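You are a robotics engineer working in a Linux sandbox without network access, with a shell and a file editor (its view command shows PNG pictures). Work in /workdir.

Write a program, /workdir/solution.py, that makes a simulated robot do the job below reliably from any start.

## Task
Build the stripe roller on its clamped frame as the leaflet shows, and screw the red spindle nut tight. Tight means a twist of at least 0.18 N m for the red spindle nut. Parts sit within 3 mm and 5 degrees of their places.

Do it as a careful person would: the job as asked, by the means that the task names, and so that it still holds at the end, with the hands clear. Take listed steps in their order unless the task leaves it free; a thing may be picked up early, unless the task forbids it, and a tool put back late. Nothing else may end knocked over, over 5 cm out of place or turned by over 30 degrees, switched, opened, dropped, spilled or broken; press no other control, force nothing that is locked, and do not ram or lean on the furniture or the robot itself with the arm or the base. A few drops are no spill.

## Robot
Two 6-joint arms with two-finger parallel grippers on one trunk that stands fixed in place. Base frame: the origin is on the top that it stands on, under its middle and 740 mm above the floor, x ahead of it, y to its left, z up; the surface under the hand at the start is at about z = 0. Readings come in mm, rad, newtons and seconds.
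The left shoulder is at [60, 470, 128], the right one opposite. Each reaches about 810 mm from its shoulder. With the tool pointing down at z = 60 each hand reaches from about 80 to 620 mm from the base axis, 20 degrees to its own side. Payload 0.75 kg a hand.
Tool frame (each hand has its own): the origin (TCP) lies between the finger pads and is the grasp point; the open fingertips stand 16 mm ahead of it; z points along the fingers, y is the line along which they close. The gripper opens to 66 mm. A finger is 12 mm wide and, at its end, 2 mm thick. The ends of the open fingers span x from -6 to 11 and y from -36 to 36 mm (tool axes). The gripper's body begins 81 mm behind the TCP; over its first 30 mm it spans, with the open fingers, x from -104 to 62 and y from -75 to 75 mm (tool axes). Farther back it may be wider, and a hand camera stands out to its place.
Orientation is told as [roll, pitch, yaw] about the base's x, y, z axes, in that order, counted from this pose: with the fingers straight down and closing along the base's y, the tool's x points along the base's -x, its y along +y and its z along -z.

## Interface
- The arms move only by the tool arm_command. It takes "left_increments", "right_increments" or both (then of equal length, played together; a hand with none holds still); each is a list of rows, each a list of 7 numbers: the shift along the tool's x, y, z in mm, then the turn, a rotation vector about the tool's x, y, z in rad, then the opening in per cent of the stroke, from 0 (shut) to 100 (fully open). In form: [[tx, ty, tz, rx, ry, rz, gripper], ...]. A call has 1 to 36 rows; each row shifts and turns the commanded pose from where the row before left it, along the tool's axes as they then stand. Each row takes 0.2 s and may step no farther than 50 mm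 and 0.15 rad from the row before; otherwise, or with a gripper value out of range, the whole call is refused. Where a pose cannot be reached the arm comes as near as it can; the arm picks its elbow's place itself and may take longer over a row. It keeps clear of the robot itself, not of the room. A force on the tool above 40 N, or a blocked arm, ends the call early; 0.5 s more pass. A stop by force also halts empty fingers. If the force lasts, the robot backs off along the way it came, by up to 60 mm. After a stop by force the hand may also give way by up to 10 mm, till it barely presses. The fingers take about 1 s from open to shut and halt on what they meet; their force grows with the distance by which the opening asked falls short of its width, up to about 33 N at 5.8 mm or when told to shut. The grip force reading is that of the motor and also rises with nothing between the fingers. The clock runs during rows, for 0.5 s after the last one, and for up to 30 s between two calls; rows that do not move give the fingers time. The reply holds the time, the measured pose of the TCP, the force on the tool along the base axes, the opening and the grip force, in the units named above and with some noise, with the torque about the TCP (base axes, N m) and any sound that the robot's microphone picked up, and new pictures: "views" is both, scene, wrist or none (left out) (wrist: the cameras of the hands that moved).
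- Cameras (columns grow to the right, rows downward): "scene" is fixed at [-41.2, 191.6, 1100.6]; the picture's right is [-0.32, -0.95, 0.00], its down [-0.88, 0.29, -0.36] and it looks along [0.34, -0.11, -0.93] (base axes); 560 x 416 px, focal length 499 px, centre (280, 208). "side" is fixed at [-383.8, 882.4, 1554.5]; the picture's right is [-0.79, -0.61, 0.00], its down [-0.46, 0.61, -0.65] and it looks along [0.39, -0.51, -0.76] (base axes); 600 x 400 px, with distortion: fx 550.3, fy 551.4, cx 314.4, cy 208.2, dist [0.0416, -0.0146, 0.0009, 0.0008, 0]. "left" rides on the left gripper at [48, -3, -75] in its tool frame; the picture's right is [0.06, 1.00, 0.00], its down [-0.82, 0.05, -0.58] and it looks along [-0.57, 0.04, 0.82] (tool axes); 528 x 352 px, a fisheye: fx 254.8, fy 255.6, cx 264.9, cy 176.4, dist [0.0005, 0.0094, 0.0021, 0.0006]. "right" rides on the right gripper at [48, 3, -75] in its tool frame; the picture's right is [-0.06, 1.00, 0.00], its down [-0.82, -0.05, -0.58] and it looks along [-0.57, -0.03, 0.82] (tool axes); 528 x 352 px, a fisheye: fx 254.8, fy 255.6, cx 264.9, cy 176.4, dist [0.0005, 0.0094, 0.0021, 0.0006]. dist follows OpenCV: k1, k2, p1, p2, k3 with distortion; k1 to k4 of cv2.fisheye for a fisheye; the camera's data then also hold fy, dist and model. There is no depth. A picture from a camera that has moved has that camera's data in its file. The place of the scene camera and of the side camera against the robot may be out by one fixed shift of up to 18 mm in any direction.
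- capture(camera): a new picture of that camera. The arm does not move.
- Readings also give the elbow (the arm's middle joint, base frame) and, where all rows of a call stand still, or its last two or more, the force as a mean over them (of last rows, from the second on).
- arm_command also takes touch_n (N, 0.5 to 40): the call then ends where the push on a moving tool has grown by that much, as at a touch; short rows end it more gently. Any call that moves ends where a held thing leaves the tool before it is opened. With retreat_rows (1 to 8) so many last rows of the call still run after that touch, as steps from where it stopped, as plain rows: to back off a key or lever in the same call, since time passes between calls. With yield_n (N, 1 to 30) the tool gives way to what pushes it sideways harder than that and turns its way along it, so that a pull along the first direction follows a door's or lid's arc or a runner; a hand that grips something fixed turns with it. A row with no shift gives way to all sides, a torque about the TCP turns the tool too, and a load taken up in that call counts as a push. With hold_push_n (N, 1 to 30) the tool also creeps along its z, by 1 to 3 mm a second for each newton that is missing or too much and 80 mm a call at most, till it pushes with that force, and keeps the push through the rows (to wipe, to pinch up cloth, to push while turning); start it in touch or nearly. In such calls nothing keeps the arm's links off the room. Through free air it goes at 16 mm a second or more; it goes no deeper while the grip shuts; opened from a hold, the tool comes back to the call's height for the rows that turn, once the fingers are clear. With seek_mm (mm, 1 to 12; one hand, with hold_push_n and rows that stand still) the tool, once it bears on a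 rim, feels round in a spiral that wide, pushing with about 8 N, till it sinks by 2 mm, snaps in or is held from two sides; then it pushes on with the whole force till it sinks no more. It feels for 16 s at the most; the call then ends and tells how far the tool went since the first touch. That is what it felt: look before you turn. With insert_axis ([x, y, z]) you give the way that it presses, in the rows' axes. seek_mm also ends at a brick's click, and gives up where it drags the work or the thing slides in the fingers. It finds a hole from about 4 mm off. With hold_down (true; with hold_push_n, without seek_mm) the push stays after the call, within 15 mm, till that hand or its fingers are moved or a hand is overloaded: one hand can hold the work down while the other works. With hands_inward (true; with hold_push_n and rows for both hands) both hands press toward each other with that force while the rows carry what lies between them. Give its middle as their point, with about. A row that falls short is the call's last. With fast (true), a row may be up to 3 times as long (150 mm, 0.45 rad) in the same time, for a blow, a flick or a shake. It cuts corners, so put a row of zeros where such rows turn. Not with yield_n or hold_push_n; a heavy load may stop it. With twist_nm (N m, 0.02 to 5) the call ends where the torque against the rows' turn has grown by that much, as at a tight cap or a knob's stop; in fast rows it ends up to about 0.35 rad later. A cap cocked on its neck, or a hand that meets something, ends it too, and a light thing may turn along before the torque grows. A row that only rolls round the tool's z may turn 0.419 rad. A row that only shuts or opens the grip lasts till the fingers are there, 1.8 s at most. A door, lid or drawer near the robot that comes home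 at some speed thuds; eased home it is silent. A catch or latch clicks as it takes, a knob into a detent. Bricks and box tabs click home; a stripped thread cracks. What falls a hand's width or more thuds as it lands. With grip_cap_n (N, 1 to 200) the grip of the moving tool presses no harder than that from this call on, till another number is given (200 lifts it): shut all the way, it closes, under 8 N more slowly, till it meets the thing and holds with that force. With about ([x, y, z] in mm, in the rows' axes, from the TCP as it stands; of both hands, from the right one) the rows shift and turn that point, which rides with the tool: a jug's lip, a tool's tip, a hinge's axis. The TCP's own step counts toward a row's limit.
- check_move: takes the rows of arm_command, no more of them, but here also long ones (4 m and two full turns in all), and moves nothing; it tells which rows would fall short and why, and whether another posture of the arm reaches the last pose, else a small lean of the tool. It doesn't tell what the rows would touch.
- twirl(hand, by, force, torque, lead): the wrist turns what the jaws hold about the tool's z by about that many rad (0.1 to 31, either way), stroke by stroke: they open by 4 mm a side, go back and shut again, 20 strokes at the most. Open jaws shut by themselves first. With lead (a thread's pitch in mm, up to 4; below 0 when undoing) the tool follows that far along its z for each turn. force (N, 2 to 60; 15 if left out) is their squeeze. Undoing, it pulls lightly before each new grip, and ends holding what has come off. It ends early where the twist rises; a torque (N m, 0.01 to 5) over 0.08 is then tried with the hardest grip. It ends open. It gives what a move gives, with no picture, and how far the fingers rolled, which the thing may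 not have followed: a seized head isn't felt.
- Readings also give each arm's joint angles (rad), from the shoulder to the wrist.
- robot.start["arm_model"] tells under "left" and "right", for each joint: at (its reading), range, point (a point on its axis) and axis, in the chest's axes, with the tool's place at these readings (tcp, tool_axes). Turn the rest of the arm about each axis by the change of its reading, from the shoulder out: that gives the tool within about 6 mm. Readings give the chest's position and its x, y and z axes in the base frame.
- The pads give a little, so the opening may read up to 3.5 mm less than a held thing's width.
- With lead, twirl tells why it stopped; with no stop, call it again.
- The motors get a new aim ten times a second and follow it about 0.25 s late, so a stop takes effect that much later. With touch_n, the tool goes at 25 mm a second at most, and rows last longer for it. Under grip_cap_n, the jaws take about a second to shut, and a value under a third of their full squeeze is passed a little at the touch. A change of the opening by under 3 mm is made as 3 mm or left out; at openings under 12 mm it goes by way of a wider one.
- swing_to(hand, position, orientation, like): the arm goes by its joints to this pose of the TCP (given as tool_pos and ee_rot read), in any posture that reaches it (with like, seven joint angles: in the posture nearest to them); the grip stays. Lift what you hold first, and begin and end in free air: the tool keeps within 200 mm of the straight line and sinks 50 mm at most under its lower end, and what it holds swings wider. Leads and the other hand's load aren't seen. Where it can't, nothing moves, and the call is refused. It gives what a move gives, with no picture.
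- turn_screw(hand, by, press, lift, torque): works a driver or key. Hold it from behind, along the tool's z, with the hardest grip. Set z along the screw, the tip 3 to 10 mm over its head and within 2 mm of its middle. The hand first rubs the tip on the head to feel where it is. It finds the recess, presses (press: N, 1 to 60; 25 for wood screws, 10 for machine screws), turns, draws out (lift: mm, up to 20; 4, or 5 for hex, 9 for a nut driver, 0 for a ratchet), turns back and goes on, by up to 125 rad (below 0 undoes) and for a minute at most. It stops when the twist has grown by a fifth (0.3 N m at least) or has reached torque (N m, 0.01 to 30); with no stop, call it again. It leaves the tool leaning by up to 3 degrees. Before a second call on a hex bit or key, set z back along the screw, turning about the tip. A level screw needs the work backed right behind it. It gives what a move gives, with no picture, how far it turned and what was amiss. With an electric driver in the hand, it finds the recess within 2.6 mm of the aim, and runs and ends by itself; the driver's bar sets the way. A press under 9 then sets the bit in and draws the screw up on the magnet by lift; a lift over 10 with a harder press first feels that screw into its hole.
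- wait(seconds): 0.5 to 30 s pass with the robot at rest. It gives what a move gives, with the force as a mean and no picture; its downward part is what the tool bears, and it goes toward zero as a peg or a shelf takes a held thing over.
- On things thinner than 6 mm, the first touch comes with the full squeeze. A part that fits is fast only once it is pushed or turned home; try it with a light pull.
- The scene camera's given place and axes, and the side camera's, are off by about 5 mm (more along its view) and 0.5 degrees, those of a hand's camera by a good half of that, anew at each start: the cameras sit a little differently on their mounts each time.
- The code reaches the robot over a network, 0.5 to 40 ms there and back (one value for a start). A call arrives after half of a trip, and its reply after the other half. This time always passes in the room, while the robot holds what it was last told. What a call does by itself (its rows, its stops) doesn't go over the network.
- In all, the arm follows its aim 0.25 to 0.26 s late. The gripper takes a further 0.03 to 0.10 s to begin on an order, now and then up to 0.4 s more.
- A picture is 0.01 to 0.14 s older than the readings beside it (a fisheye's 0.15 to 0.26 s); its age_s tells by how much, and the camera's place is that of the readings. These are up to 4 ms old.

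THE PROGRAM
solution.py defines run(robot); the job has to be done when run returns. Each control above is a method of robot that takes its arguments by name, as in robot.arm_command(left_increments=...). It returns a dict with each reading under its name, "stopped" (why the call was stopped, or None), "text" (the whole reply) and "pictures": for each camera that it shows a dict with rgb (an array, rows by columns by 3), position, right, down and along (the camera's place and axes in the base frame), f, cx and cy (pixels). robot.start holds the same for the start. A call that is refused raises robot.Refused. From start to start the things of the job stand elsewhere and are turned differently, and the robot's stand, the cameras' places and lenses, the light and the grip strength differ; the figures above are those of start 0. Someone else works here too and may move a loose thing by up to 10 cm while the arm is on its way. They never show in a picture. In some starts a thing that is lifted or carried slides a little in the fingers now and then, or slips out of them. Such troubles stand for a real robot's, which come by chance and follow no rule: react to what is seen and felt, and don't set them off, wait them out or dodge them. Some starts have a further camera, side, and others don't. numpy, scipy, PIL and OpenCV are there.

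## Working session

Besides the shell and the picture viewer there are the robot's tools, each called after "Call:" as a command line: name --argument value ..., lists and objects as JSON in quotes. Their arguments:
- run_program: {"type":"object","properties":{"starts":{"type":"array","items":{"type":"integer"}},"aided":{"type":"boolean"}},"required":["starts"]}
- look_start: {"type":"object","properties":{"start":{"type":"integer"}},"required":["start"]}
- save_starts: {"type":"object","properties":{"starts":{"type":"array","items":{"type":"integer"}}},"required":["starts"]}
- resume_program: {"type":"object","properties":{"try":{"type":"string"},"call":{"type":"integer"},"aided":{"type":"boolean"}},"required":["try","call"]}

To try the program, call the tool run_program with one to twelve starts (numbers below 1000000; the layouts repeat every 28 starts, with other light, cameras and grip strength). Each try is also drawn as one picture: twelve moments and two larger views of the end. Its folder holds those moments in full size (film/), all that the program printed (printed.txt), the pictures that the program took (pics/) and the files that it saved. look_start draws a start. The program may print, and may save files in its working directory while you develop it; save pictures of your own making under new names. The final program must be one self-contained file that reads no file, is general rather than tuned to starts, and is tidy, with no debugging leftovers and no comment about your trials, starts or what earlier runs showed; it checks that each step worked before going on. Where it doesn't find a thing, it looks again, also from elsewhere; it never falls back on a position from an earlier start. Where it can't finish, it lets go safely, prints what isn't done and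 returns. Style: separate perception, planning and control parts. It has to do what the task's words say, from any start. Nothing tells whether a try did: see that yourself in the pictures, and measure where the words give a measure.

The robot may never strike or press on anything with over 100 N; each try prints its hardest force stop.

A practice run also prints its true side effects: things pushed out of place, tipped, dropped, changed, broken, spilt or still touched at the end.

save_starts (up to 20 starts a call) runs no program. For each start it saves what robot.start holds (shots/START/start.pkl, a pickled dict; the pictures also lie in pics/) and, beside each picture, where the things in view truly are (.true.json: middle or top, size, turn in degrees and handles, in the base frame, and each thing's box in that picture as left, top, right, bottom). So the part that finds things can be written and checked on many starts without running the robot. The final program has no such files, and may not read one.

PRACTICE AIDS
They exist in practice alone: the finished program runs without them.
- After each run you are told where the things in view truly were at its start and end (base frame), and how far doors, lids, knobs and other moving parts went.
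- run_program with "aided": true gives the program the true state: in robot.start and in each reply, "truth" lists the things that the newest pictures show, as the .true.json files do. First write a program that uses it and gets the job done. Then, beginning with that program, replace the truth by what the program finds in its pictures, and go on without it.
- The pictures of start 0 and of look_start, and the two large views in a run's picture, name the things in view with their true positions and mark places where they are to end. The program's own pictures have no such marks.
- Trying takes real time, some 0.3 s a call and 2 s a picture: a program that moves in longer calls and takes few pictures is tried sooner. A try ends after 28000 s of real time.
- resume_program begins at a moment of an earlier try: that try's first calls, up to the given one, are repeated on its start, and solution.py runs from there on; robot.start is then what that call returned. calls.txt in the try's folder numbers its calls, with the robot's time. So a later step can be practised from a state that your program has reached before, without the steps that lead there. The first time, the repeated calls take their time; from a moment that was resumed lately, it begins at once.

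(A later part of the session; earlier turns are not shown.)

View /workdir/tmp/s0_scene.png

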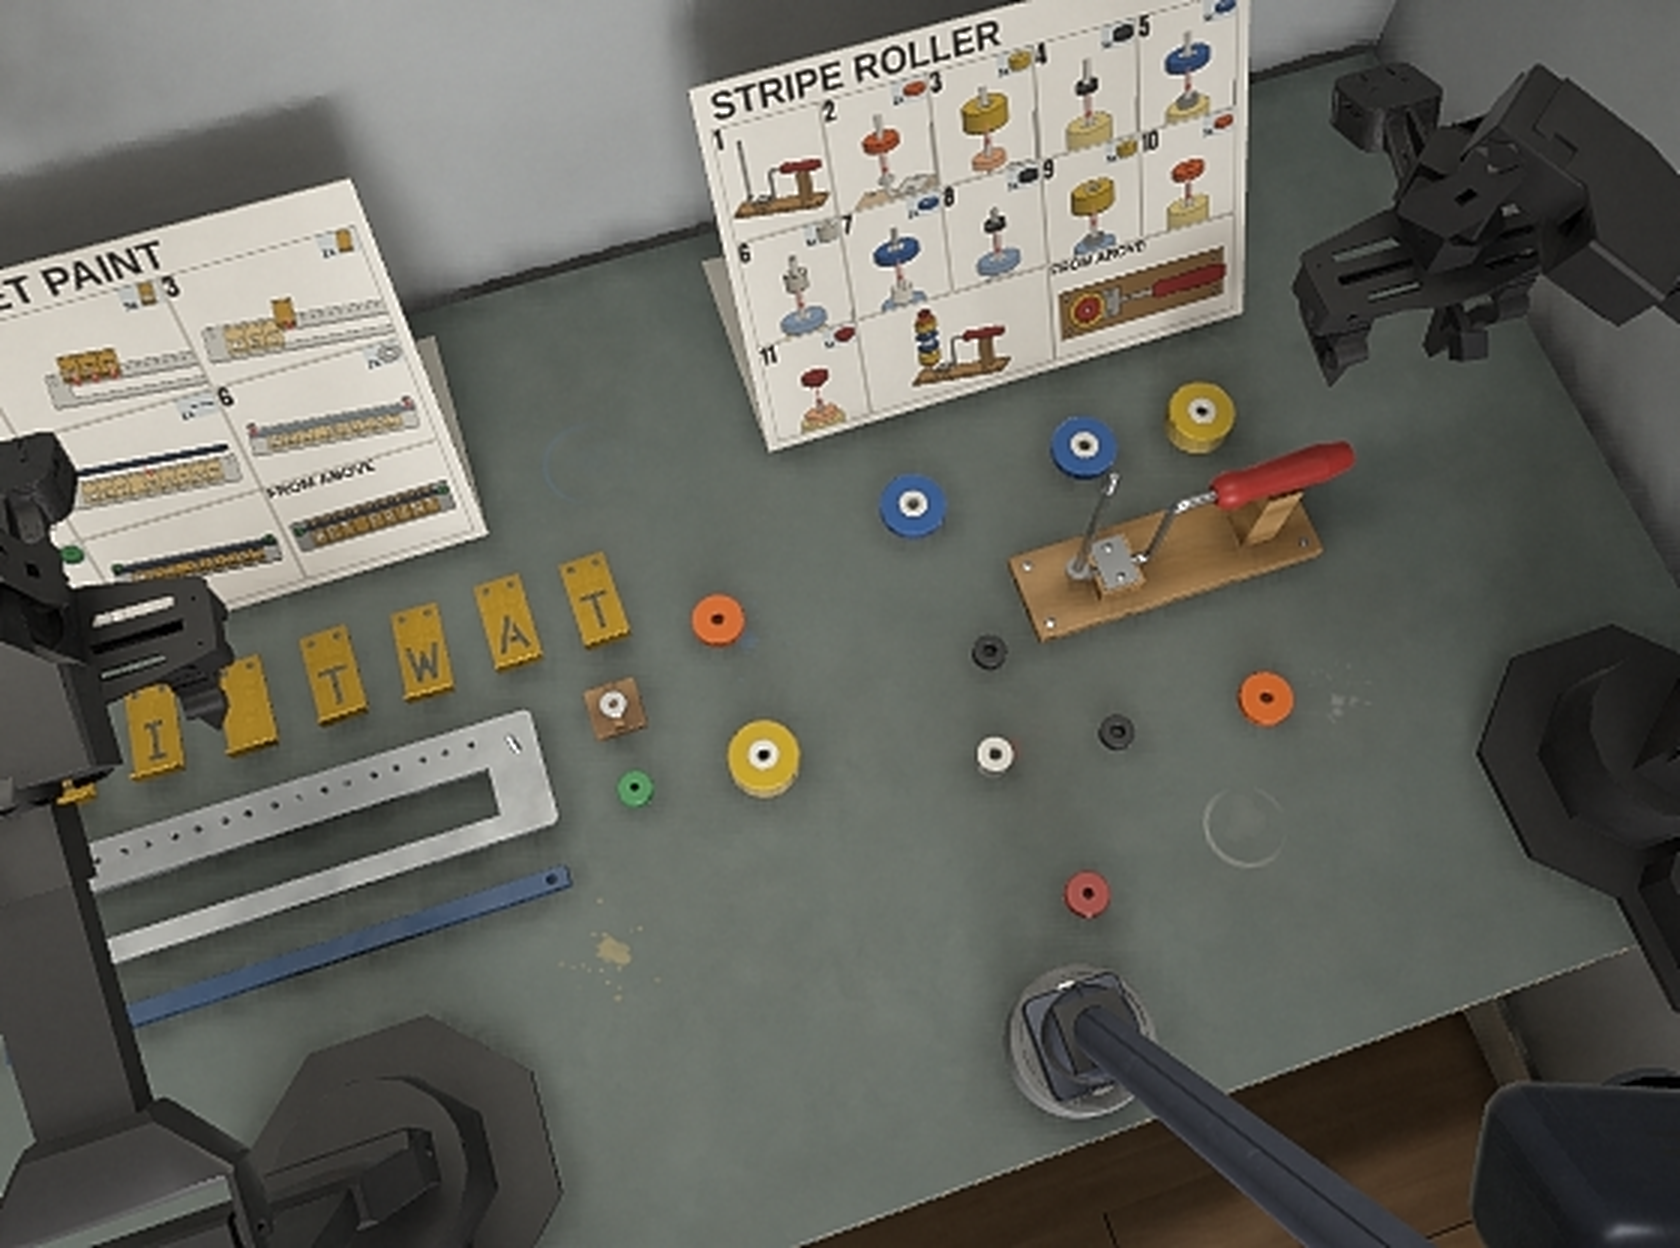

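View /workdir/tmp/s0_leaf.png

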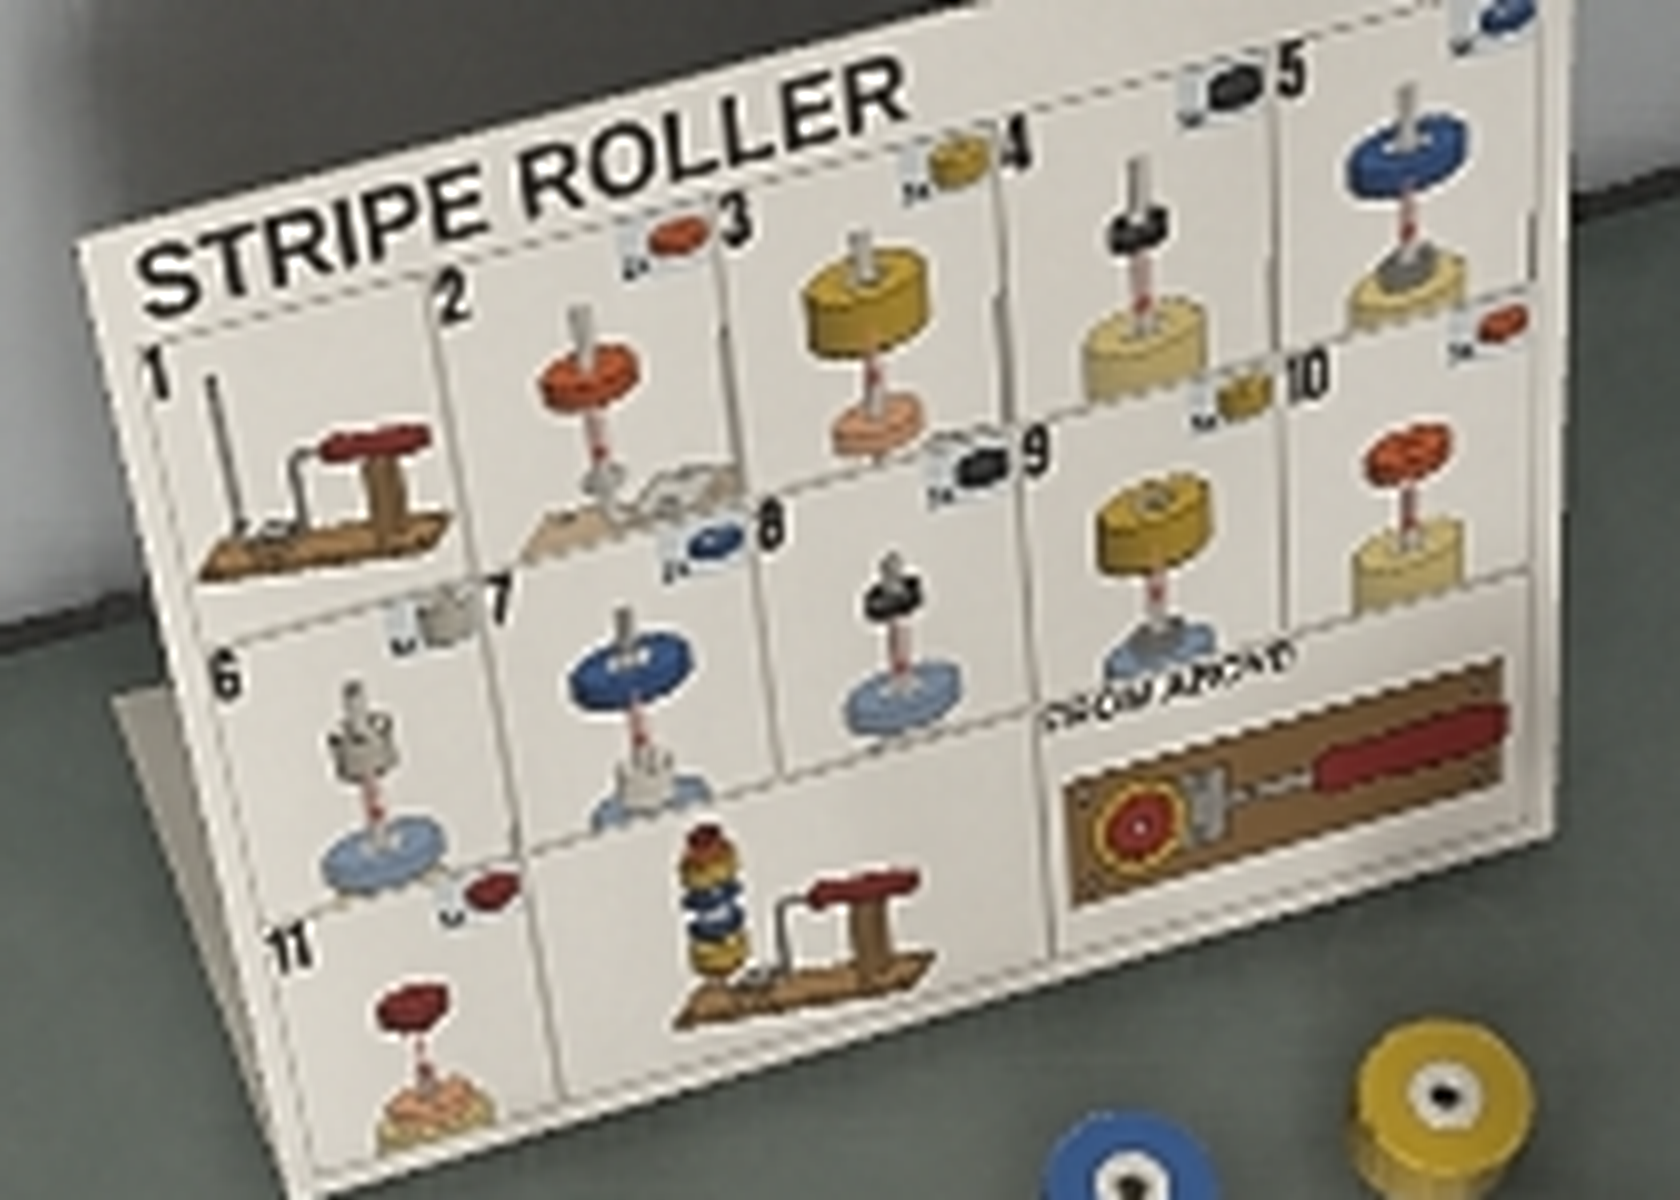

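View /workdir/tmp/s0_right.png

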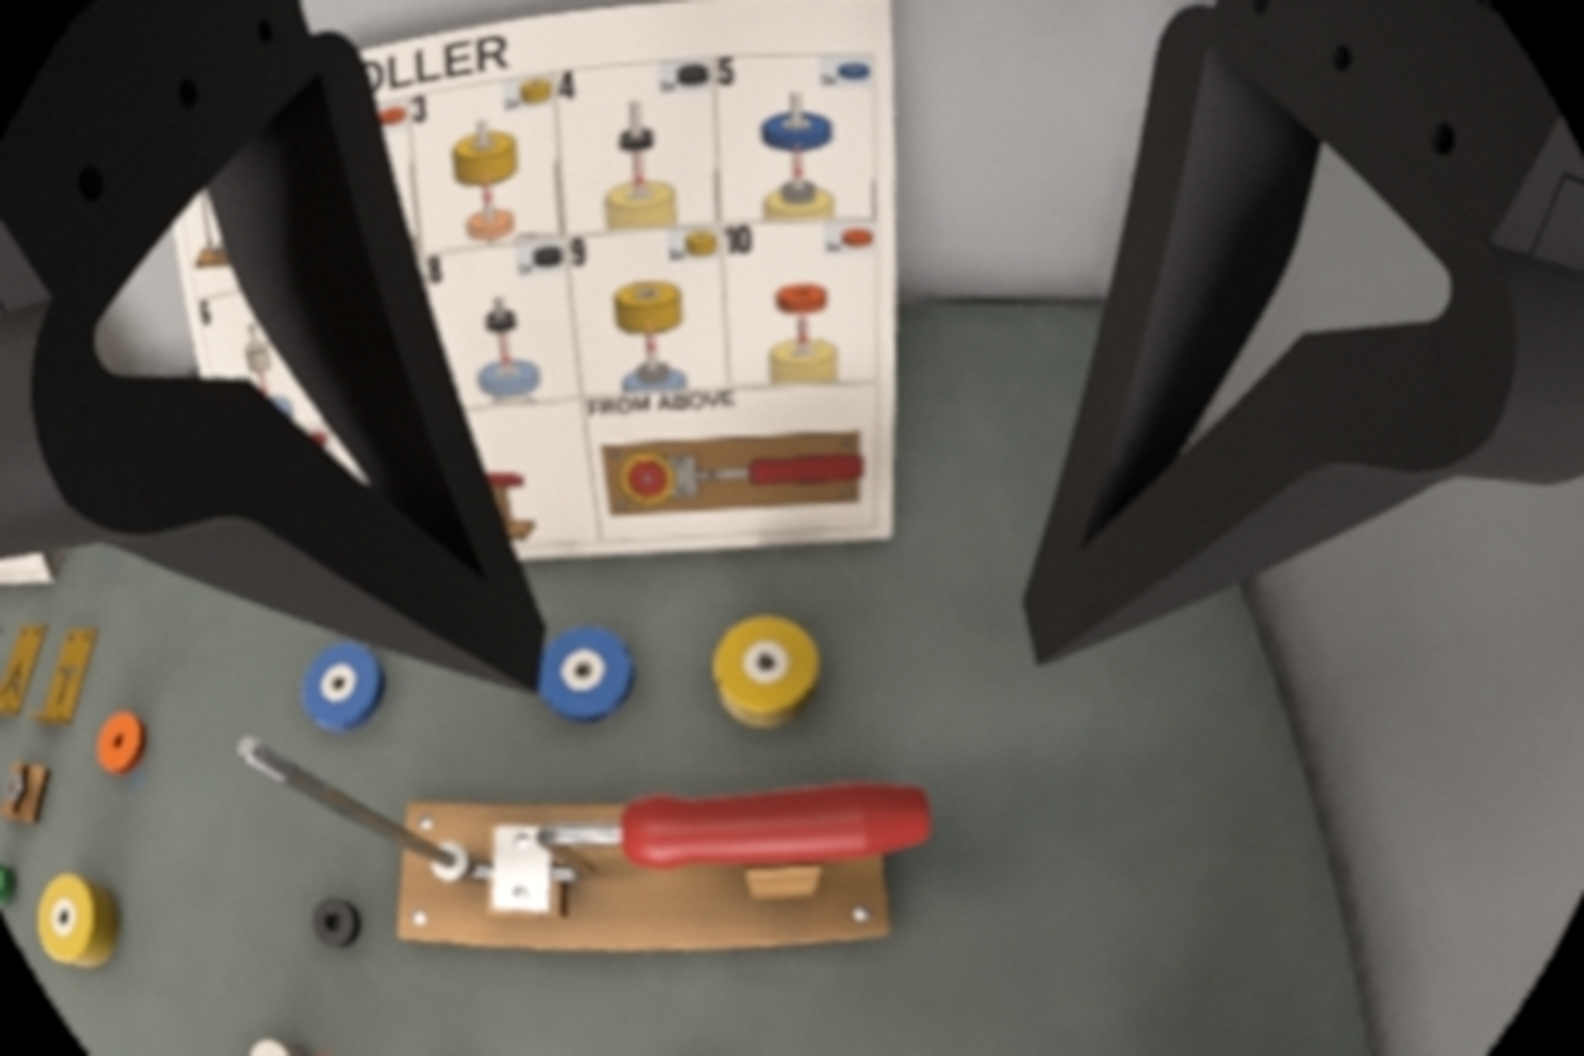

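```bash
cd /workdir && python3 -c "
import pickle, numpy as np, cv2, json
from PIL import Image
for b in range(0,28,6):
    W=Image.new('RGB',(560*3,416*2))
    for i in range(b,min(b+6,28)):
        s=pickle.load(open(f'shots/{i}/start.pkl','rb'))
        im=s['pictures']['scene']['rgb'].copy()
        cv2.putText(im,str(i),(5,20),0,0.7,(255,0,255),2)
        W.paste(Image.fromarray(im),(((i-b)%3)*560,((i-b)//3)*416))
    W.save(f'tmp/sheet{b//6}.png')
for i in range(28):
    s=pickle.load(open(f'shots/{i}/start.pkl','rb'))
    print(i,list(s['pictures']),s['pictures']['scene']['position'],s['pictures']['scene']['f'],s['left_tool_pos'],s['right_tool_pos'],s['chest position'])
    th={}
    for c in s['pictures']:
        for t in json.load(open(f'shots/{i}/pics/000_{c}.true.json'))['things']:
            th[(t['name'],tuple(t['centre']))]=t
    print('   ',[(k[0],k[1],t['size'][0]) for k,t in sorted(th.items()) if 'stencil' not in k[0]])
"
```

```text
0 ['scene', 'right', 'left', 'side'] [ -41.2  191.6 1100.6] 499.0 [300.3, 470.5, 324.9] [312.9, -277.7, 304.6] [0.1, 0.1, 128.0]
    [('blue clamp bar', (227.0, 510.0, 6.0), 404.0), ('long white spacer', (212.0, -18.0, 10.0), 26.0), ('narrow blue ring', (428.0, -29.0, 7.0), 53.0), ('narrow blue ring', (434.0, -179.0, 7.0), 53.0), ('orange end disc', (192.0, -232.0, 5.0), 40.0), ('orange end disc', (384.0, 147.0, 5.0), 40.0), ('red spindle nut', (94.0, -46.0, 8.0), 32.0), ('short black spacer', (202.0, -114.0, 5.0), 26.0), ('short black spacer', (293.0, -45.0, 5.0), 26.0), ('wide yellow ring', (264.0, 147.0, 13.0), 53.0), ('wide yellow ring', (428.0, -276.0, 13.0), 53.0)]
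1 ['scene', 'right', 'left', 'side'] [-149.  -105.7 1154.9] 484.4 [300.6, 469.8, 324.8] [387.8, -431.8, 304.4] [0.2, 0.0, 127.9]
    [('blue clamp bar', (227.0, 460.0, 6.0), 404.0), ('long white spacer', (420.0, -115.0, 10.0), 26.0), ('narrow blue ring', (315.0, -496.0, 7.0), 53.0), ('narrow blue ring', (421.0, -287.0, 7.0), 53.0), ('orange end disc', (241.0, -388.0, 5.0), 40.0), ('orange end disc', (443.0, 83.0, 5.0), 40.0), ('red spindle nut', (154.0, -359.0, 8.0), 32.0), ('short black spacer', (157.0, -175.0, 5.0), 26.0), ('short black spacer', (215.0, -87.0, 5.0), 26.0), ('stripe roller leaflet', (591.0, -245.0, 133.0), 420.0), ('wide yellow ring', (129.0, -41.0, 13.0), 53.0), ('wide yellow ring', (324.0, -26.0, 13.0), 53.0)]
2 ['scene', 'right', 'left', 'side'] [ -16.9   20.7 1155.6] 473.4 [300.1, 470.0, 325.2] [275.9, -314.5, 355.9] [-0.2, -0.1, 128.0]
    [('blue clamp bar', (227.0, 510.0, 6.0), 404.0), ('long white spacer', (323.0, 56.0, 10.0), 26.0), ('narrow blue ring', (148.0, -268.0, 7.0), 53.0), ('narrow blue ring', (254.0, -261.0, 7.0), 53.0), ('orange end disc', (263.0, -395.0, 5.0), 40.0), ('orange end disc', (435.0, -11.0, 5.0), 40.0), ('red spindle nut', (308.0, -494.0, 8.0), 32.0), ('short black spacer', (416.0, -258.0, 5.0), 26.0), ('short black spacer', (435.0, -360.0, 5.0), 26.0), ('wide yellow ring', (63.0, -106.0, 13.0), 53.0), ('wide yellow ring', (422.0, -111.0, 13.0), 53.0)]
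3 ['scene', 'right', 'left', 'side'] [ -59.8 -268.5 1131.9] 513.1 [300.1, 470.7, 324.9] [375.1, -445.9, 305.0] [-0.0, 0.0, 128.0]
    [('blue clamp bar', (227.0, 460.0, 6.0), 404.0), ('long white spacer', (403.0, -276.0, 10.0), 26.0), ('narrow blue ring', (199.0, -116.0, 7.0), 53.0), ('narrow blue ring', (210.0, -344.0, 7.0), 53.0), ('orange end disc', (279.0, 27.0, 5.0), 40.0), ('orange end disc', (328.0, -441.0, 5.0), 40.0), ('red spindle nut', (229.0, -428.0, 8.0), 32.0), ('short black spacer', (122.0, -28.0, 5.0), 26.0), ('short black spacer', (130.0, -351.0, 5.0), 26.0), ('stripe roller leaflet', (567.0, -271.0, 133.0), 420.0), ('wide yellow ring', (323.0, -48.0, 13.0), 53.0), ('wide yellow ring', (460.0, 20.0, 13.0), 53.0)]
4 ['scene', 'right', 'left', 'side'] [   2.4  132.6 1154.6] 448.7 [300.6, 470.2, 325.0] [303.7, -441.0, 326.0] [0.0, 0.1, 128.0]
    [('blue clamp bar', (177.0, 510.0, 6.0), 404.0), ('long white spacer', (391.0, -179.0, 10.0), 26.0), ('narrow blue ring', (200.0, -181.0, 7.0), 53.0), ('narrow blue ring', (384.0, 83.0, 7.0), 53.0), ('orange end disc', (53.0, -83.0, 5.0), 40.0), ('orange end disc', (214.0, -417.0, 5.0), 40.0), ('red spindle nut', (66.0, 48.0, 8.0), 32.0), ('short black spacer', (112.0, -309.0, 5.0), 26.0), ('short black spacer', (158.0, 147.0, 5.0), 26.0), ('wide yellow ring', (328.0, -17.0, 13.0), 53.0), ('wide yellow ring', (363.0, -280.0, 13.0), 53.0)]
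5 ['scene', 'right', 'left', 'side'] [ -30.4  128.2 1183.3] 514.3 [300.4, 470.3, 324.8] [360.2, -349.6, 305.1] [0.1, -0.2, 128.0]
    [('blue clamp bar', (227.0, 460.0, 6.0), 404.0), ('long white spacer', (469.0, 40.0, 10.0), 26.0), ('narrow blue ring', (357.0, 56.0, 7.0), 53.0), ('narrow blue ring', (455.0, -227.0, 7.0), 53.0), ('orange end disc', (105.0, -194.0, 5.0), 40.0), ('orange end disc', (153.0, 68.0, 5.0), 40.0), ('red spindle nut', (379.0, -174.0, 8.0), 32.0), ('short black spacer', (106.0, -113.0, 5.0), 26.0), ('short black spacer', (235.0, -166.0, 5.0), 26.0), ('stripe roller leaflet', (610.0, -214.0, 133.0), 420.0), ('wide yellow ring', (412.0, -54.0, 13.0), 53.0), ('wide yellow ring', (433.0, -311.0, 13.0), 53.0)]
6 ['scene', 'right', 'left', 'side'] [ -30.4   11.3 1133.5] 444.4 [300.6, 470.2, 325.0] [263.8, -324.6, 364.2] [0.0, 0.1, 128.1]
    [('blue clamp bar', (227.0, 460.0, 6.0), 404.0), ('long white spacer', (244.0, -207.0, 10.0), 26.0), ('narrow blue ring', (138.0, -54.0, 7.0), 53.0), ('narrow blue ring', (389.0, 110.0, 7.0), 53.0), ('orange end disc', (186.0, -158.0, 5.0), 40.0), ('orange end disc', (274.0, -410.0, 5.0), 40.0), ('red spindle nut', (375.0, 11.0, 8.0), 32.0), ('short black spacer', (166.0, -243.0, 5.0), 26.0), ('short black spacer', (481.0, 108.0, 5.0), 26.0), ('wide yellow ring', (425.0, -298.0, 13.0), 53.0), ('wide yellow ring', (440.0, -198.0, 13.0), 53.0)]
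7 ['scene', 'right', 'left', 'side'] [ -60.   -45.4 1172.1] 468.5 [300.3, 470.0, 325.0] [255.4, -331.6, 361.3] [-0.2, -0.0, 128.0]
    [('blue clamp bar', (177.0, 460.0, 6.0), 404.0), ('long white spacer', (341.0, -97.0, 10.0), 26.0), ('narrow blue ring', (95.0, -152.0, 7.0), 53.0), ('narrow blue ring', (264.0, -445.0, 7.0), 53.0), ('orange end disc', (190.0, 26.0, 5.0), 40.0), ('orange end disc', (354.0, -241.0, 5.0), 40.0), ('red spindle nut', (379.0, -322.0, 8.0), 32.0), ('short black spacer', (113.0, 47.0, 5.0), 26.0), ('short black spacer', (135.0, -316.0, 5.0), 26.0), ('wide yellow ring', (185.0, -169.0, 13.0), 53.0), ('wide yellow ring', (317.0, 84.0, 13.0), 53.0)]
8 ['scene', 'right', 'left', 'side'] [-178.6   99.6 1473.3] 571.5 [396.6, 470.7, 300.7] [335.2, -462.7, 305.8] [0.0, 0.0, 128.0]
    [('long white spacer', (227.0, -82.0, 10.0), 26.0), ('narrow blue ring', (295.0, -473.0, 7.0), 53.0), ('narrow blue ring', (435.0, -262.0, 7.0), 53.0), ('orange end disc', (182.0, -269.0, 5.0), 40.0), ('orange end disc', (332.0, -49.0, 5.0), 40.0), ('red spindle nut', (102.0, -61.0, 8.0), 32.0), ('short black spacer', (261.0, -164.0, 5.0), 26.0), ('short black spacer', (399.0, -142.0, 5.0), 26.0), ('wide yellow ring', (135.0, -164.0, 13.0), 53.0), ('wide yellow ring', (184.0, 28.0, 13.0), 53.0)]
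9 ['scene', 'right', 'left', 'side'] [ -91.3  238.7 1090.9] 461.5 [300.5, 470.7, 324.9] [283.4, -307.8, 350.6] [0.0, 0.0, 128.0]
    [('blue clamp bar', (227.0, 510.0, 6.0), 404.0), ('long white spacer', (176.0, 56.0, 10.0), 26.0), ('narrow blue ring', (160.0, -274.0, 7.0), 53.0), ('narrow blue ring', (481.0, 128.0, 7.0), 53.0), ('orange end disc', (193.0, -126.0, 5.0), 40.0), ('orange end disc', (234.0, 8.0, 5.0), 40.0), ('red spindle nut', (277.0, -393.0, 8.0), 32.0), ('short black spacer', (341.0, -409.0, 5.0), 26.0), ('short black spacer', (407.0, -60.0, 5.0), 26.0), ('wide yellow ring', (112.0, -67.0, 13.0), 53.0), ('wide yellow ring', (431.0, -224.0, 13.0), 53.0)]
10 ['scene', 'right', 'left', 'side'] [  41.1  118.6 1184.1] 442.8 [300.5, 470.3, 340.4] [316.1, -452.0, 344.8] [0.2, -0.1, 127.9]
    [('blue clamp bar', (227.0, 460.0, 6.0), 404.0), ('long white spacer', (320.0, 107.0, 10.0), 26.0), ('narrow blue ring', (332.0, -431.0, 7.0), 53.0), ('narrow blue ring', (381.0, -92.0, 7.0), 53.0), ('orange end disc', (109.0, -318.0, 5.0), 40.0), ('orange end disc', (421.0, -189.0, 5.0), 40.0), ('red spindle nut', (188.0, -18.0, 8.0), 32.0), ('short black spacer', (143.0, -214.0, 5.0), 26.0), ('short black spacer', (216.0, -269.0, 5.0), 26.0), ('wide yellow ring', (254.0, -58.0, 13.0), 53.0), ('wide yellow ring', (315.0, 23.0, 13.0), 53.0)]
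11 ['scene', 'right', 'left', 'side'] [-300.3  -85.3 1481.1] 571.5 [300.3, 470.5, 325.1] [305.3, -385.8, 357.0] [0.1, -0.1, 128.0]
    [('blue clamp bar', (177.0, 510.0, 6.0), 404.0), ('long white spacer', (67.0, -157.0, 10.0), 26.0), ('narrow blue ring', (154.0, -334.0, 7.0), 53.0), ('narrow blue ring', (172.0, -84.0, 7.0), 53.0), ('orange end disc', (203.0, 33.0, 5.0), 40.0), ('orange end disc', (313.0, -431.0, 5.0), 40.0), ('red spindle nut', (228.0, -360.0, 8.0), 32.0), ('short black spacer', (296.0, 179.0, 5.0), 26.0), ('short black spacer', (353.0, -274.0, 5.0), 26.0), ('wide yellow ring', (339.0, -143.0, 13.0), 53.0), ('wide yellow ring', (347.0, -46.0, 13.0), 53.0)]
12 ['scene', 'right', 'left', 'side'] [ -81.2  103.1 1123.3] 427.7 [300.1, 470.6, 325.1] [262.9, -325.5, 359.0] [-0.0, 0.1, 128.0]
    [('blue clamp bar', (227.0, 460.0, 6.0), 404.0), ('long white spacer', (320.0, -92.0, 10.0), 26.0), ('narrow blue ring', (264.0, 51.0, 7.0), 53.0), ('narrow blue ring', (409.0, 48.0, 7.0), 53.0), ('orange end disc', (203.0, -205.0, 5.0), 40.0), ('orange end disc', (284.0, -24.0, 5.0), 40.0), ('red spindle nut', (219.0, -282.0, 8.0), 32.0), ('short black spacer', (98.0, -45.0, 5.0), 26.0), ('short black spacer', (167.0, -366.0, 5.0), 26.0), ('wide yellow ring', (411.0, -55.0, 13.0), 53.0), ('wide yellow ring', (432.0, -221.0, 13.0), 53.0)]
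13 ['scene', 'right', 'left', 'side'] [   1.8   12.3 1194.4] 381.2 [300.8, 470.8, 324.6] [268.1, -321.9, 327.5] [-0.0, -0.0, 128.0]
    [('blue clamp bar', (227.0, 510.0, 6.0), 404.0), ('long white spacer', (189.0, -241.0, 10.0), 26.0), ('narrow blue ring', (229.0, -103.0, 7.0), 53.0), ('narrow blue ring', (323.0, -2.0, 7.0), 53.0), ('orange end disc', (373.0, -448.0, 5.0), 40.0), ('orange end disc', (428.0, -12.0, 5.0), 40.0), ('red spindle nut', (414.0, -270.0, 8.0), 32.0), ('short black spacer', (115.0, 15.0, 5.0), 26.0), ('short black spacer', (154.0, -303.0, 5.0), 26.0), ('wide yellow ring', (75.0, -163.0, 13.0), 53.0), ('wide yellow ring', (437.0, 146.0, 13.0), 53.0)]
14 ['scene', 'right', 'left', 'side'] [-208.8  -25.5 1461.7] 571.5 [300.5, 469.9, 325.2] [276.5, -355.9, 354.8] [0.1, 0.0, 127.9]
    [('blue clamp bar', (177.0, 510.0, 6.0), 404.0), ('long white spacer', (175.0, -203.0, 10.0), 26.0), ('narrow blue ring', (369.0, 19.0, 7.0), 53.0), ('narrow blue ring', (380.0, -142.0, 7.0), 53.0), ('orange end disc', (116.0, -120.0, 5.0), 40.0), ('orange end disc', (198.0, -346.0, 5.0), 40.0), ('red spindle nut', (63.0, -230.0, 8.0), 32.0), ('short black spacer', (332.0, -361.0, 5.0), 26.0), ('short black spacer', (406.0, 132.0, 5.0), 26.0), ('wide yellow ring', (275.0, 19.0, 13.0), 53.0), ('wide yellow ring', (322.0, 157.0, 13.0), 53.0)]
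15 ['scene', 'right', 'left', 'side'] [-149.   -97.9 1151.3] 500.1 [300.3, 469.6, 324.5] [282.4, -400.6, 305.8] [-0.0, -0.1, 128.1]
    [('blue clamp bar', (227.0, 460.0, 6.0), 404.0), ('long white spacer', (422.0, -308.0, 10.0), 26.0), ('narrow blue ring', (118.0, -128.0, 7.0), 53.0), ('narrow blue ring', (230.0, -208.0, 7.0), 53.0), ('orange end disc', (161.0, 21.0, 5.0), 40.0), ('orange end disc', (199.0, -312.0, 5.0), 40.0), ('red spindle nut', (351.0, 24.0, 8.0), 32.0), ('short black spacer', (398.0, 130.0, 5.0), 26.0), ('short black spacer', (450.0, -242.0, 5.0), 26.0), ('wide yellow ring', (327.0, -70.0, 13.0), 53.0), ('wide yellow ring', (443.0, -53.0, 13.0), 53.0)]
16 ['scene', 'right', 'left', 'side'] [ -20.   -57.2 1090.6] 483.5 [300.5, 469.7, 325.2] [330.0, -324.2, 305.2] [-0.0, -0.0, 128.0]
    [('blue clamp bar', (177.0, 510.0, 6.0), 404.0), ('long white spacer', (349.0, -171.0, 10.0), 26.0), ('narrow blue ring', (92.0, -44.0, 7.0), 53.0), ('narrow blue ring', (148.0, 132.0, 7.0), 53.0), ('orange end disc', (81.0, -319.0, 5.0), 40.0), ('orange end disc', (285.0, 108.0, 5.0), 40.0), ('red spindle nut', (409.0, -158.0, 8.0), 32.0), ('short black spacer', (375.0, -52.0, 5.0), 26.0), ('short black spacer', (428.0, -16.0, 5.0), 26.0), ('wide yellow ring', (287.0, 18.0, 13.0), 53.0), ('wide yellow ring', (399.0, -253.0, 13.0), 53.0)]
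17 ['scene', 'right', 'left', 'side'] [-4.0000e-01  1.2040e+02  1.1151e+03] 418.1 [396.8, 470.9, 300.3] [291.2, -200.6, 304.5] [-0.1, 0.2, 128.1]
    [('long white spacer', (395.0, -36.0, 10.0), 26.0), ('narrow blue ring', (151.0, -143.0, 7.0), 53.0), ('narrow blue ring', (408.0, 71.0, 7.0), 53.0), ('orange end disc', (378.0, 143.0, 5.0), 40.0), ('orange end disc', (412.0, -125.0, 5.0), 40.0), ('red spindle nut', (208.0, 94.0, 8.0), 32.0), ('short black spacer', (312.0, 119.0, 5.0), 26.0), ('short black spacer', (364.0, -429.0, 5.0), 26.0), ('wide yellow ring', (184.0, -27.0, 13.0), 53.0), ('wide yellow ring', (277.0, 20.0, 13.0), 53.0)]
18 ['scene', 'right', 'left', 'side'] [-110.   -20.3 1145. ] 479.8 [300.2, 470.4, 325.4] [265.4, -323.8, 372.9] [0.1, -0.0, 128.1]
    [('blue clamp bar', (227.0, 460.0, 6.0), 404.0), ('long white spacer', (383.0, 31.0, 10.0), 26.0), ('narrow blue ring', (94.0, -202.0, 7.0), 53.0), ('narrow blue ring', (250.0, -136.0, 7.0), 53.0), ('orange end disc', (217.0, -500.0, 5.0), 40.0), ('orange end disc', (227.0, -244.0, 5.0), 40.0), ('red spindle nut', (419.0, -277.0, 8.0), 32.0), ('short black spacer', (152.0, -279.0, 5.0), 26.0), ('short black spacer', (401.0, -116.0, 5.0), 26.0), ('wide yellow ring', (294.0, 20.0, 13.0), 53.0), ('wide yellow ring', (338.0, -72.0, 13.0), 53.0)]
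19 ['scene', 'right', 'left', 'side'] [ -73.1  121.5 1166.7] 476.2 [300.4, 470.1, 334.9] [273.5, -317.0, 339.9] [0.1, 0.0, 127.9]
    [('blue clamp bar', (227.0, 410.0, 6.0), 404.0), ('long white spacer', (434.0, -250.0, 10.0), 26.0), ('narrow blue ring', (226.0, -214.0, 7.0), 53.0), ('narrow blue ring', (440.0, -360.0, 7.0), 53.0), ('orange end disc', (176.0, -76.0, 5.0), 40.0), ('orange end disc', (200.0, -388.0, 5.0), 40.0), ('red spindle nut', (413.0, -460.0, 8.0), 32.0), ('short black spacer', (191.0, -303.0, 5.0), 26.0), ('short black spacer', (227.0, 60.0, 5.0), 26.0), ('wide yellow ring', (333.0, -109.0, 13.0), 53.0), ('wide yellow ring', (341.0, -15.0, 13.0), 53.0)]
20 ['scene', 'right', 'left', 'side'] [ 279.8  -76.2 1186.1] 571.5 [300.5, 469.8, 324.9] [292.8, -299.1, 305.0] [0.1, 0.1, 128.1]
    [('blue clamp bar', (227.0, 510.0, 6.0), 404.0), ('long white spacer', (338.0, -12.0, 10.0), 26.0), ('narrow blue ring', (222.0, -78.0, 7.0), 53.0), ('narrow blue ring', (443.0, -190.0, 7.0), 53.0), ('orange end disc', (234.0, -242.0, 5.0), 40.0), ('orange end disc', (480.0, -96.0, 5.0), 40.0), ('red spindle nut', (231.0, -182.0, 8.0), 32.0), ('short black spacer', (230.0, -293.0, 5.0), 26.0), ('short black spacer', (233.0, 16.0, 5.0), 26.0), ('wide yellow ring', (349.0, 55.0, 13.0), 53.0), ('wide yellow ring', (486.0, 76.0, 13.0), 53.0)]
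21 ['scene', 'right', 'left', 'side'] [ 210.5   62.5 1231.9] 571.5 [396.8, 469.5, 300.9] [286.5, -381.6, 305.9] [-0.0, 0.0, 127.9]
    [('long white spacer', (289.0, 35.0, 10.0), 26.0), ('narrow blue ring', (212.0, -341.0, 7.0), 53.0), ('narrow blue ring', (242.0, -544.0, 7.0), 53.0), ('orange end disc', (87.0, -35.0, 5.0), 40.0), ('orange end disc', (391.0, -511.0, 5.0), 40.0), ('red spindle nut', (343.0, -434.0, 8.0), 32.0), ('short black spacer', (234.0, -274.0, 5.0), 26.0), ('short black spacer', (261.0, -407.0, 5.0), 26.0), ('wide yellow ring', (453.0, -201.0, 13.0), 53.0), ('wide yellow ring', (472.0, 81.0, 13.0), 53.0)]
22 ['scene', 'right', 'left', 'side'] [  36.5 -149.5 1107.7] 489.4 [300.6, 469.6, 325.2] [302.9, -415.5, 305.1] [0.1, 0.0, 128.0]
    [('blue clamp bar', (227.0, 510.0, 6.0), 404.0), ('long white spacer', (120.0, -167.0, 10.0), 26.0), ('narrow blue ring', (100.0, 111.0, 7.0), 53.0), ('narrow blue ring', (163.0, 24.0, 7.0), 53.0), ('orange end disc', (215.0, -188.0, 5.0), 40.0), ('orange end disc', (423.0, -101.0, 5.0), 40.0), ('red spindle nut', (210.0, -302.0, 8.0), 32.0), ('short black spacer', (229.0, -85.0, 5.0), 26.0), ('short black spacer', (275.0, -364.0, 5.0), 26.0), ('wide yellow ring', (313.0, -13.0, 13.0), 53.0), ('wide yellow ring', (447.0, 112.0, 13.0), 53.0)]
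23 ['scene', 'right', 'left', 'side'] [ 250.2  -65.9 1197.2] 538.2 [300.3, 470.8, 325.5] [356.0, -378.0, 304.5] [-0.1, 0.1, 128.0]
    [('blue clamp bar', (177.0, 460.0, 6.0), 404.0), ('long white spacer', (168.0, 92.0, 10.0), 26.0), ('narrow blue ring', (132.0, -62.0, 7.0), 53.0), ('narrow blue ring', (275.0, -465.0, 7.0), 53.0), ('orange end disc', (165.0, -283.0, 5.0), 40.0), ('orange end disc', (182.0, -190.0, 5.0), 40.0), ('red spindle nut', (83.0, -333.0, 8.0), 32.0), ('short black spacer', (267.0, 10.0, 5.0), 26.0), ('short black spacer', (360.0, -429.0, 5.0), 26.0), ('wide yellow ring', (340.0, -15.0, 13.0), 53.0), ('wide yellow ring', (357.0, -260.0, 13.0), 53.0)]
24 ['scene', 'right', 'left', 'side'] [  -7.9 -134.2 1103.7] 396.2 [300.5, 470.5, 324.7] [331.0, -352.0, 305.1] [-0.0, -0.0, 128.0]
    [('blue clamp bar', (227.0, 510.0, 6.0), 404.0), ('long white spacer', (227.0, -4.0, 10.0), 26.0), ('narrow blue ring', (102.0, -263.0, 7.0), 53.0), ('narrow blue ring', (215.0, 93.0, 7.0), 53.0), ('orange end disc', (249.0, -153.0, 5.0), 40.0), ('orange end disc', (257.0, -308.0, 5.0), 40.0), ('red spindle nut', (410.0, 45.0, 8.0), 32.0), ('short black spacer', (173.0, -186.0, 5.0), 26.0), ('short black spacer', (430.0, -179.0, 5.0), 26.0), ('wide yellow ring', (324.0, 106.0, 13.0), 53.0), ('wide yellow ring', (507.0, 90.0, 13.0), 53.0)]
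25 ['scene', 'right', 'left', 'side'] [  22.8 -147.4 1114.7] 571.5 [301.2, 469.5, 341.7] [300.3, -434.9, 346.3] [0.0, -0.0, 128.0]
    [('blue clamp bar', (227.0, 510.0, 6.0), 404.0), ('long white spacer', (403.0, 60.0, 10.0), 26.0), ('narrow blue ring', (317.0, 9.0, 7.0), 53.0), ('narrow blue ring', (419.0, -365.0, 7.0), 53.0), ('orange end disc', (212.0, -376.0, 5.0), 40.0), ('orange end disc', (408.0, -49.0, 5.0), 40.0), ('red spindle nut', (240.0, -109.0, 8.0), 32.0), ('short black spacer', (324.0, -433.0, 5.0), 26.0), ('short black spacer', (402.0, -161.0, 5.0), 26.0), ('wide yellow ring', (203.0, 26.0, 13.0), 53.0), ('wide yellow ring', (447.0, -224.0, 13.0), 53.0)]
26 ['scene', 'right', 'left', 'side'] [ -66.9  168.  1178.7] 475.2 [300.4, 470.2, 325.1] [324.7, -409.9, 305.1] [0.0, -0.0, 128.0]
    [('blue clamp bar', (227.0, 410.0, 6.0), 404.0), ('long white spacer', (436.0, 53.0, 10.0), 26.0), ('narrow blue ring', (91.0, -328.0, 7.0), 53.0), ('narrow blue ring', (147.0, -232.0, 7.0), 53.0), ('orange end disc', (311.0, -39.0, 5.0), 40.0), ('orange end disc', (327.0, -499.0, 5.0), 40.0), ('red spindle nut', (226.0, -509.0, 8.0), 32.0), ('short black spacer', (134.0, -132.0, 5.0), 26.0), ('short black spacer', (435.0, -158.0, 5.0), 26.0), ('stripe roller leaflet', (598.0, -323.0, 133.0), 420.0), ('wide yellow ring', (425.0, -321.0, 13.0), 53.0), ('wide yellow ring', (428.0, -67.0, 13.0), 53.0)]
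27 ['scene', 'right', 'left', 'side'] [ 104.1   62.1 1222.2] 566.2 [300.6, 470.3, 325.4] [269.9, -320.0, 360.7] [0.1, 0.1, 127.8]
    [('blue clamp bar', (177.0, 510.0, 6.0), 404.0), ('long white spacer', (87.0, -91.0, 10.0), 26.0), ('narrow blue ring', (260.0, -517.0, 7.0), 53.0), ('narrow blue ring', (379.0, -202.0, 7.0), 53.0), ('orange end disc', (149.0, -327.0, 5.0), 40.0), ('orange end disc', (359.0, 153.0, 5.0), 40.0), ('red spindle nut', (241.0, -3.0, 8.0), 32.0), ('short black spacer', (137.0, -46.0, 5.0), 26.0), ('short black spacer', (192.0, -182.0, 5.0), 26.0), ('wide yellow ring', (331.0, -39.0, 13.0), 53.0), ('wide yellow ring', (377.0, 55.0, 13.0), 53.0)]
```

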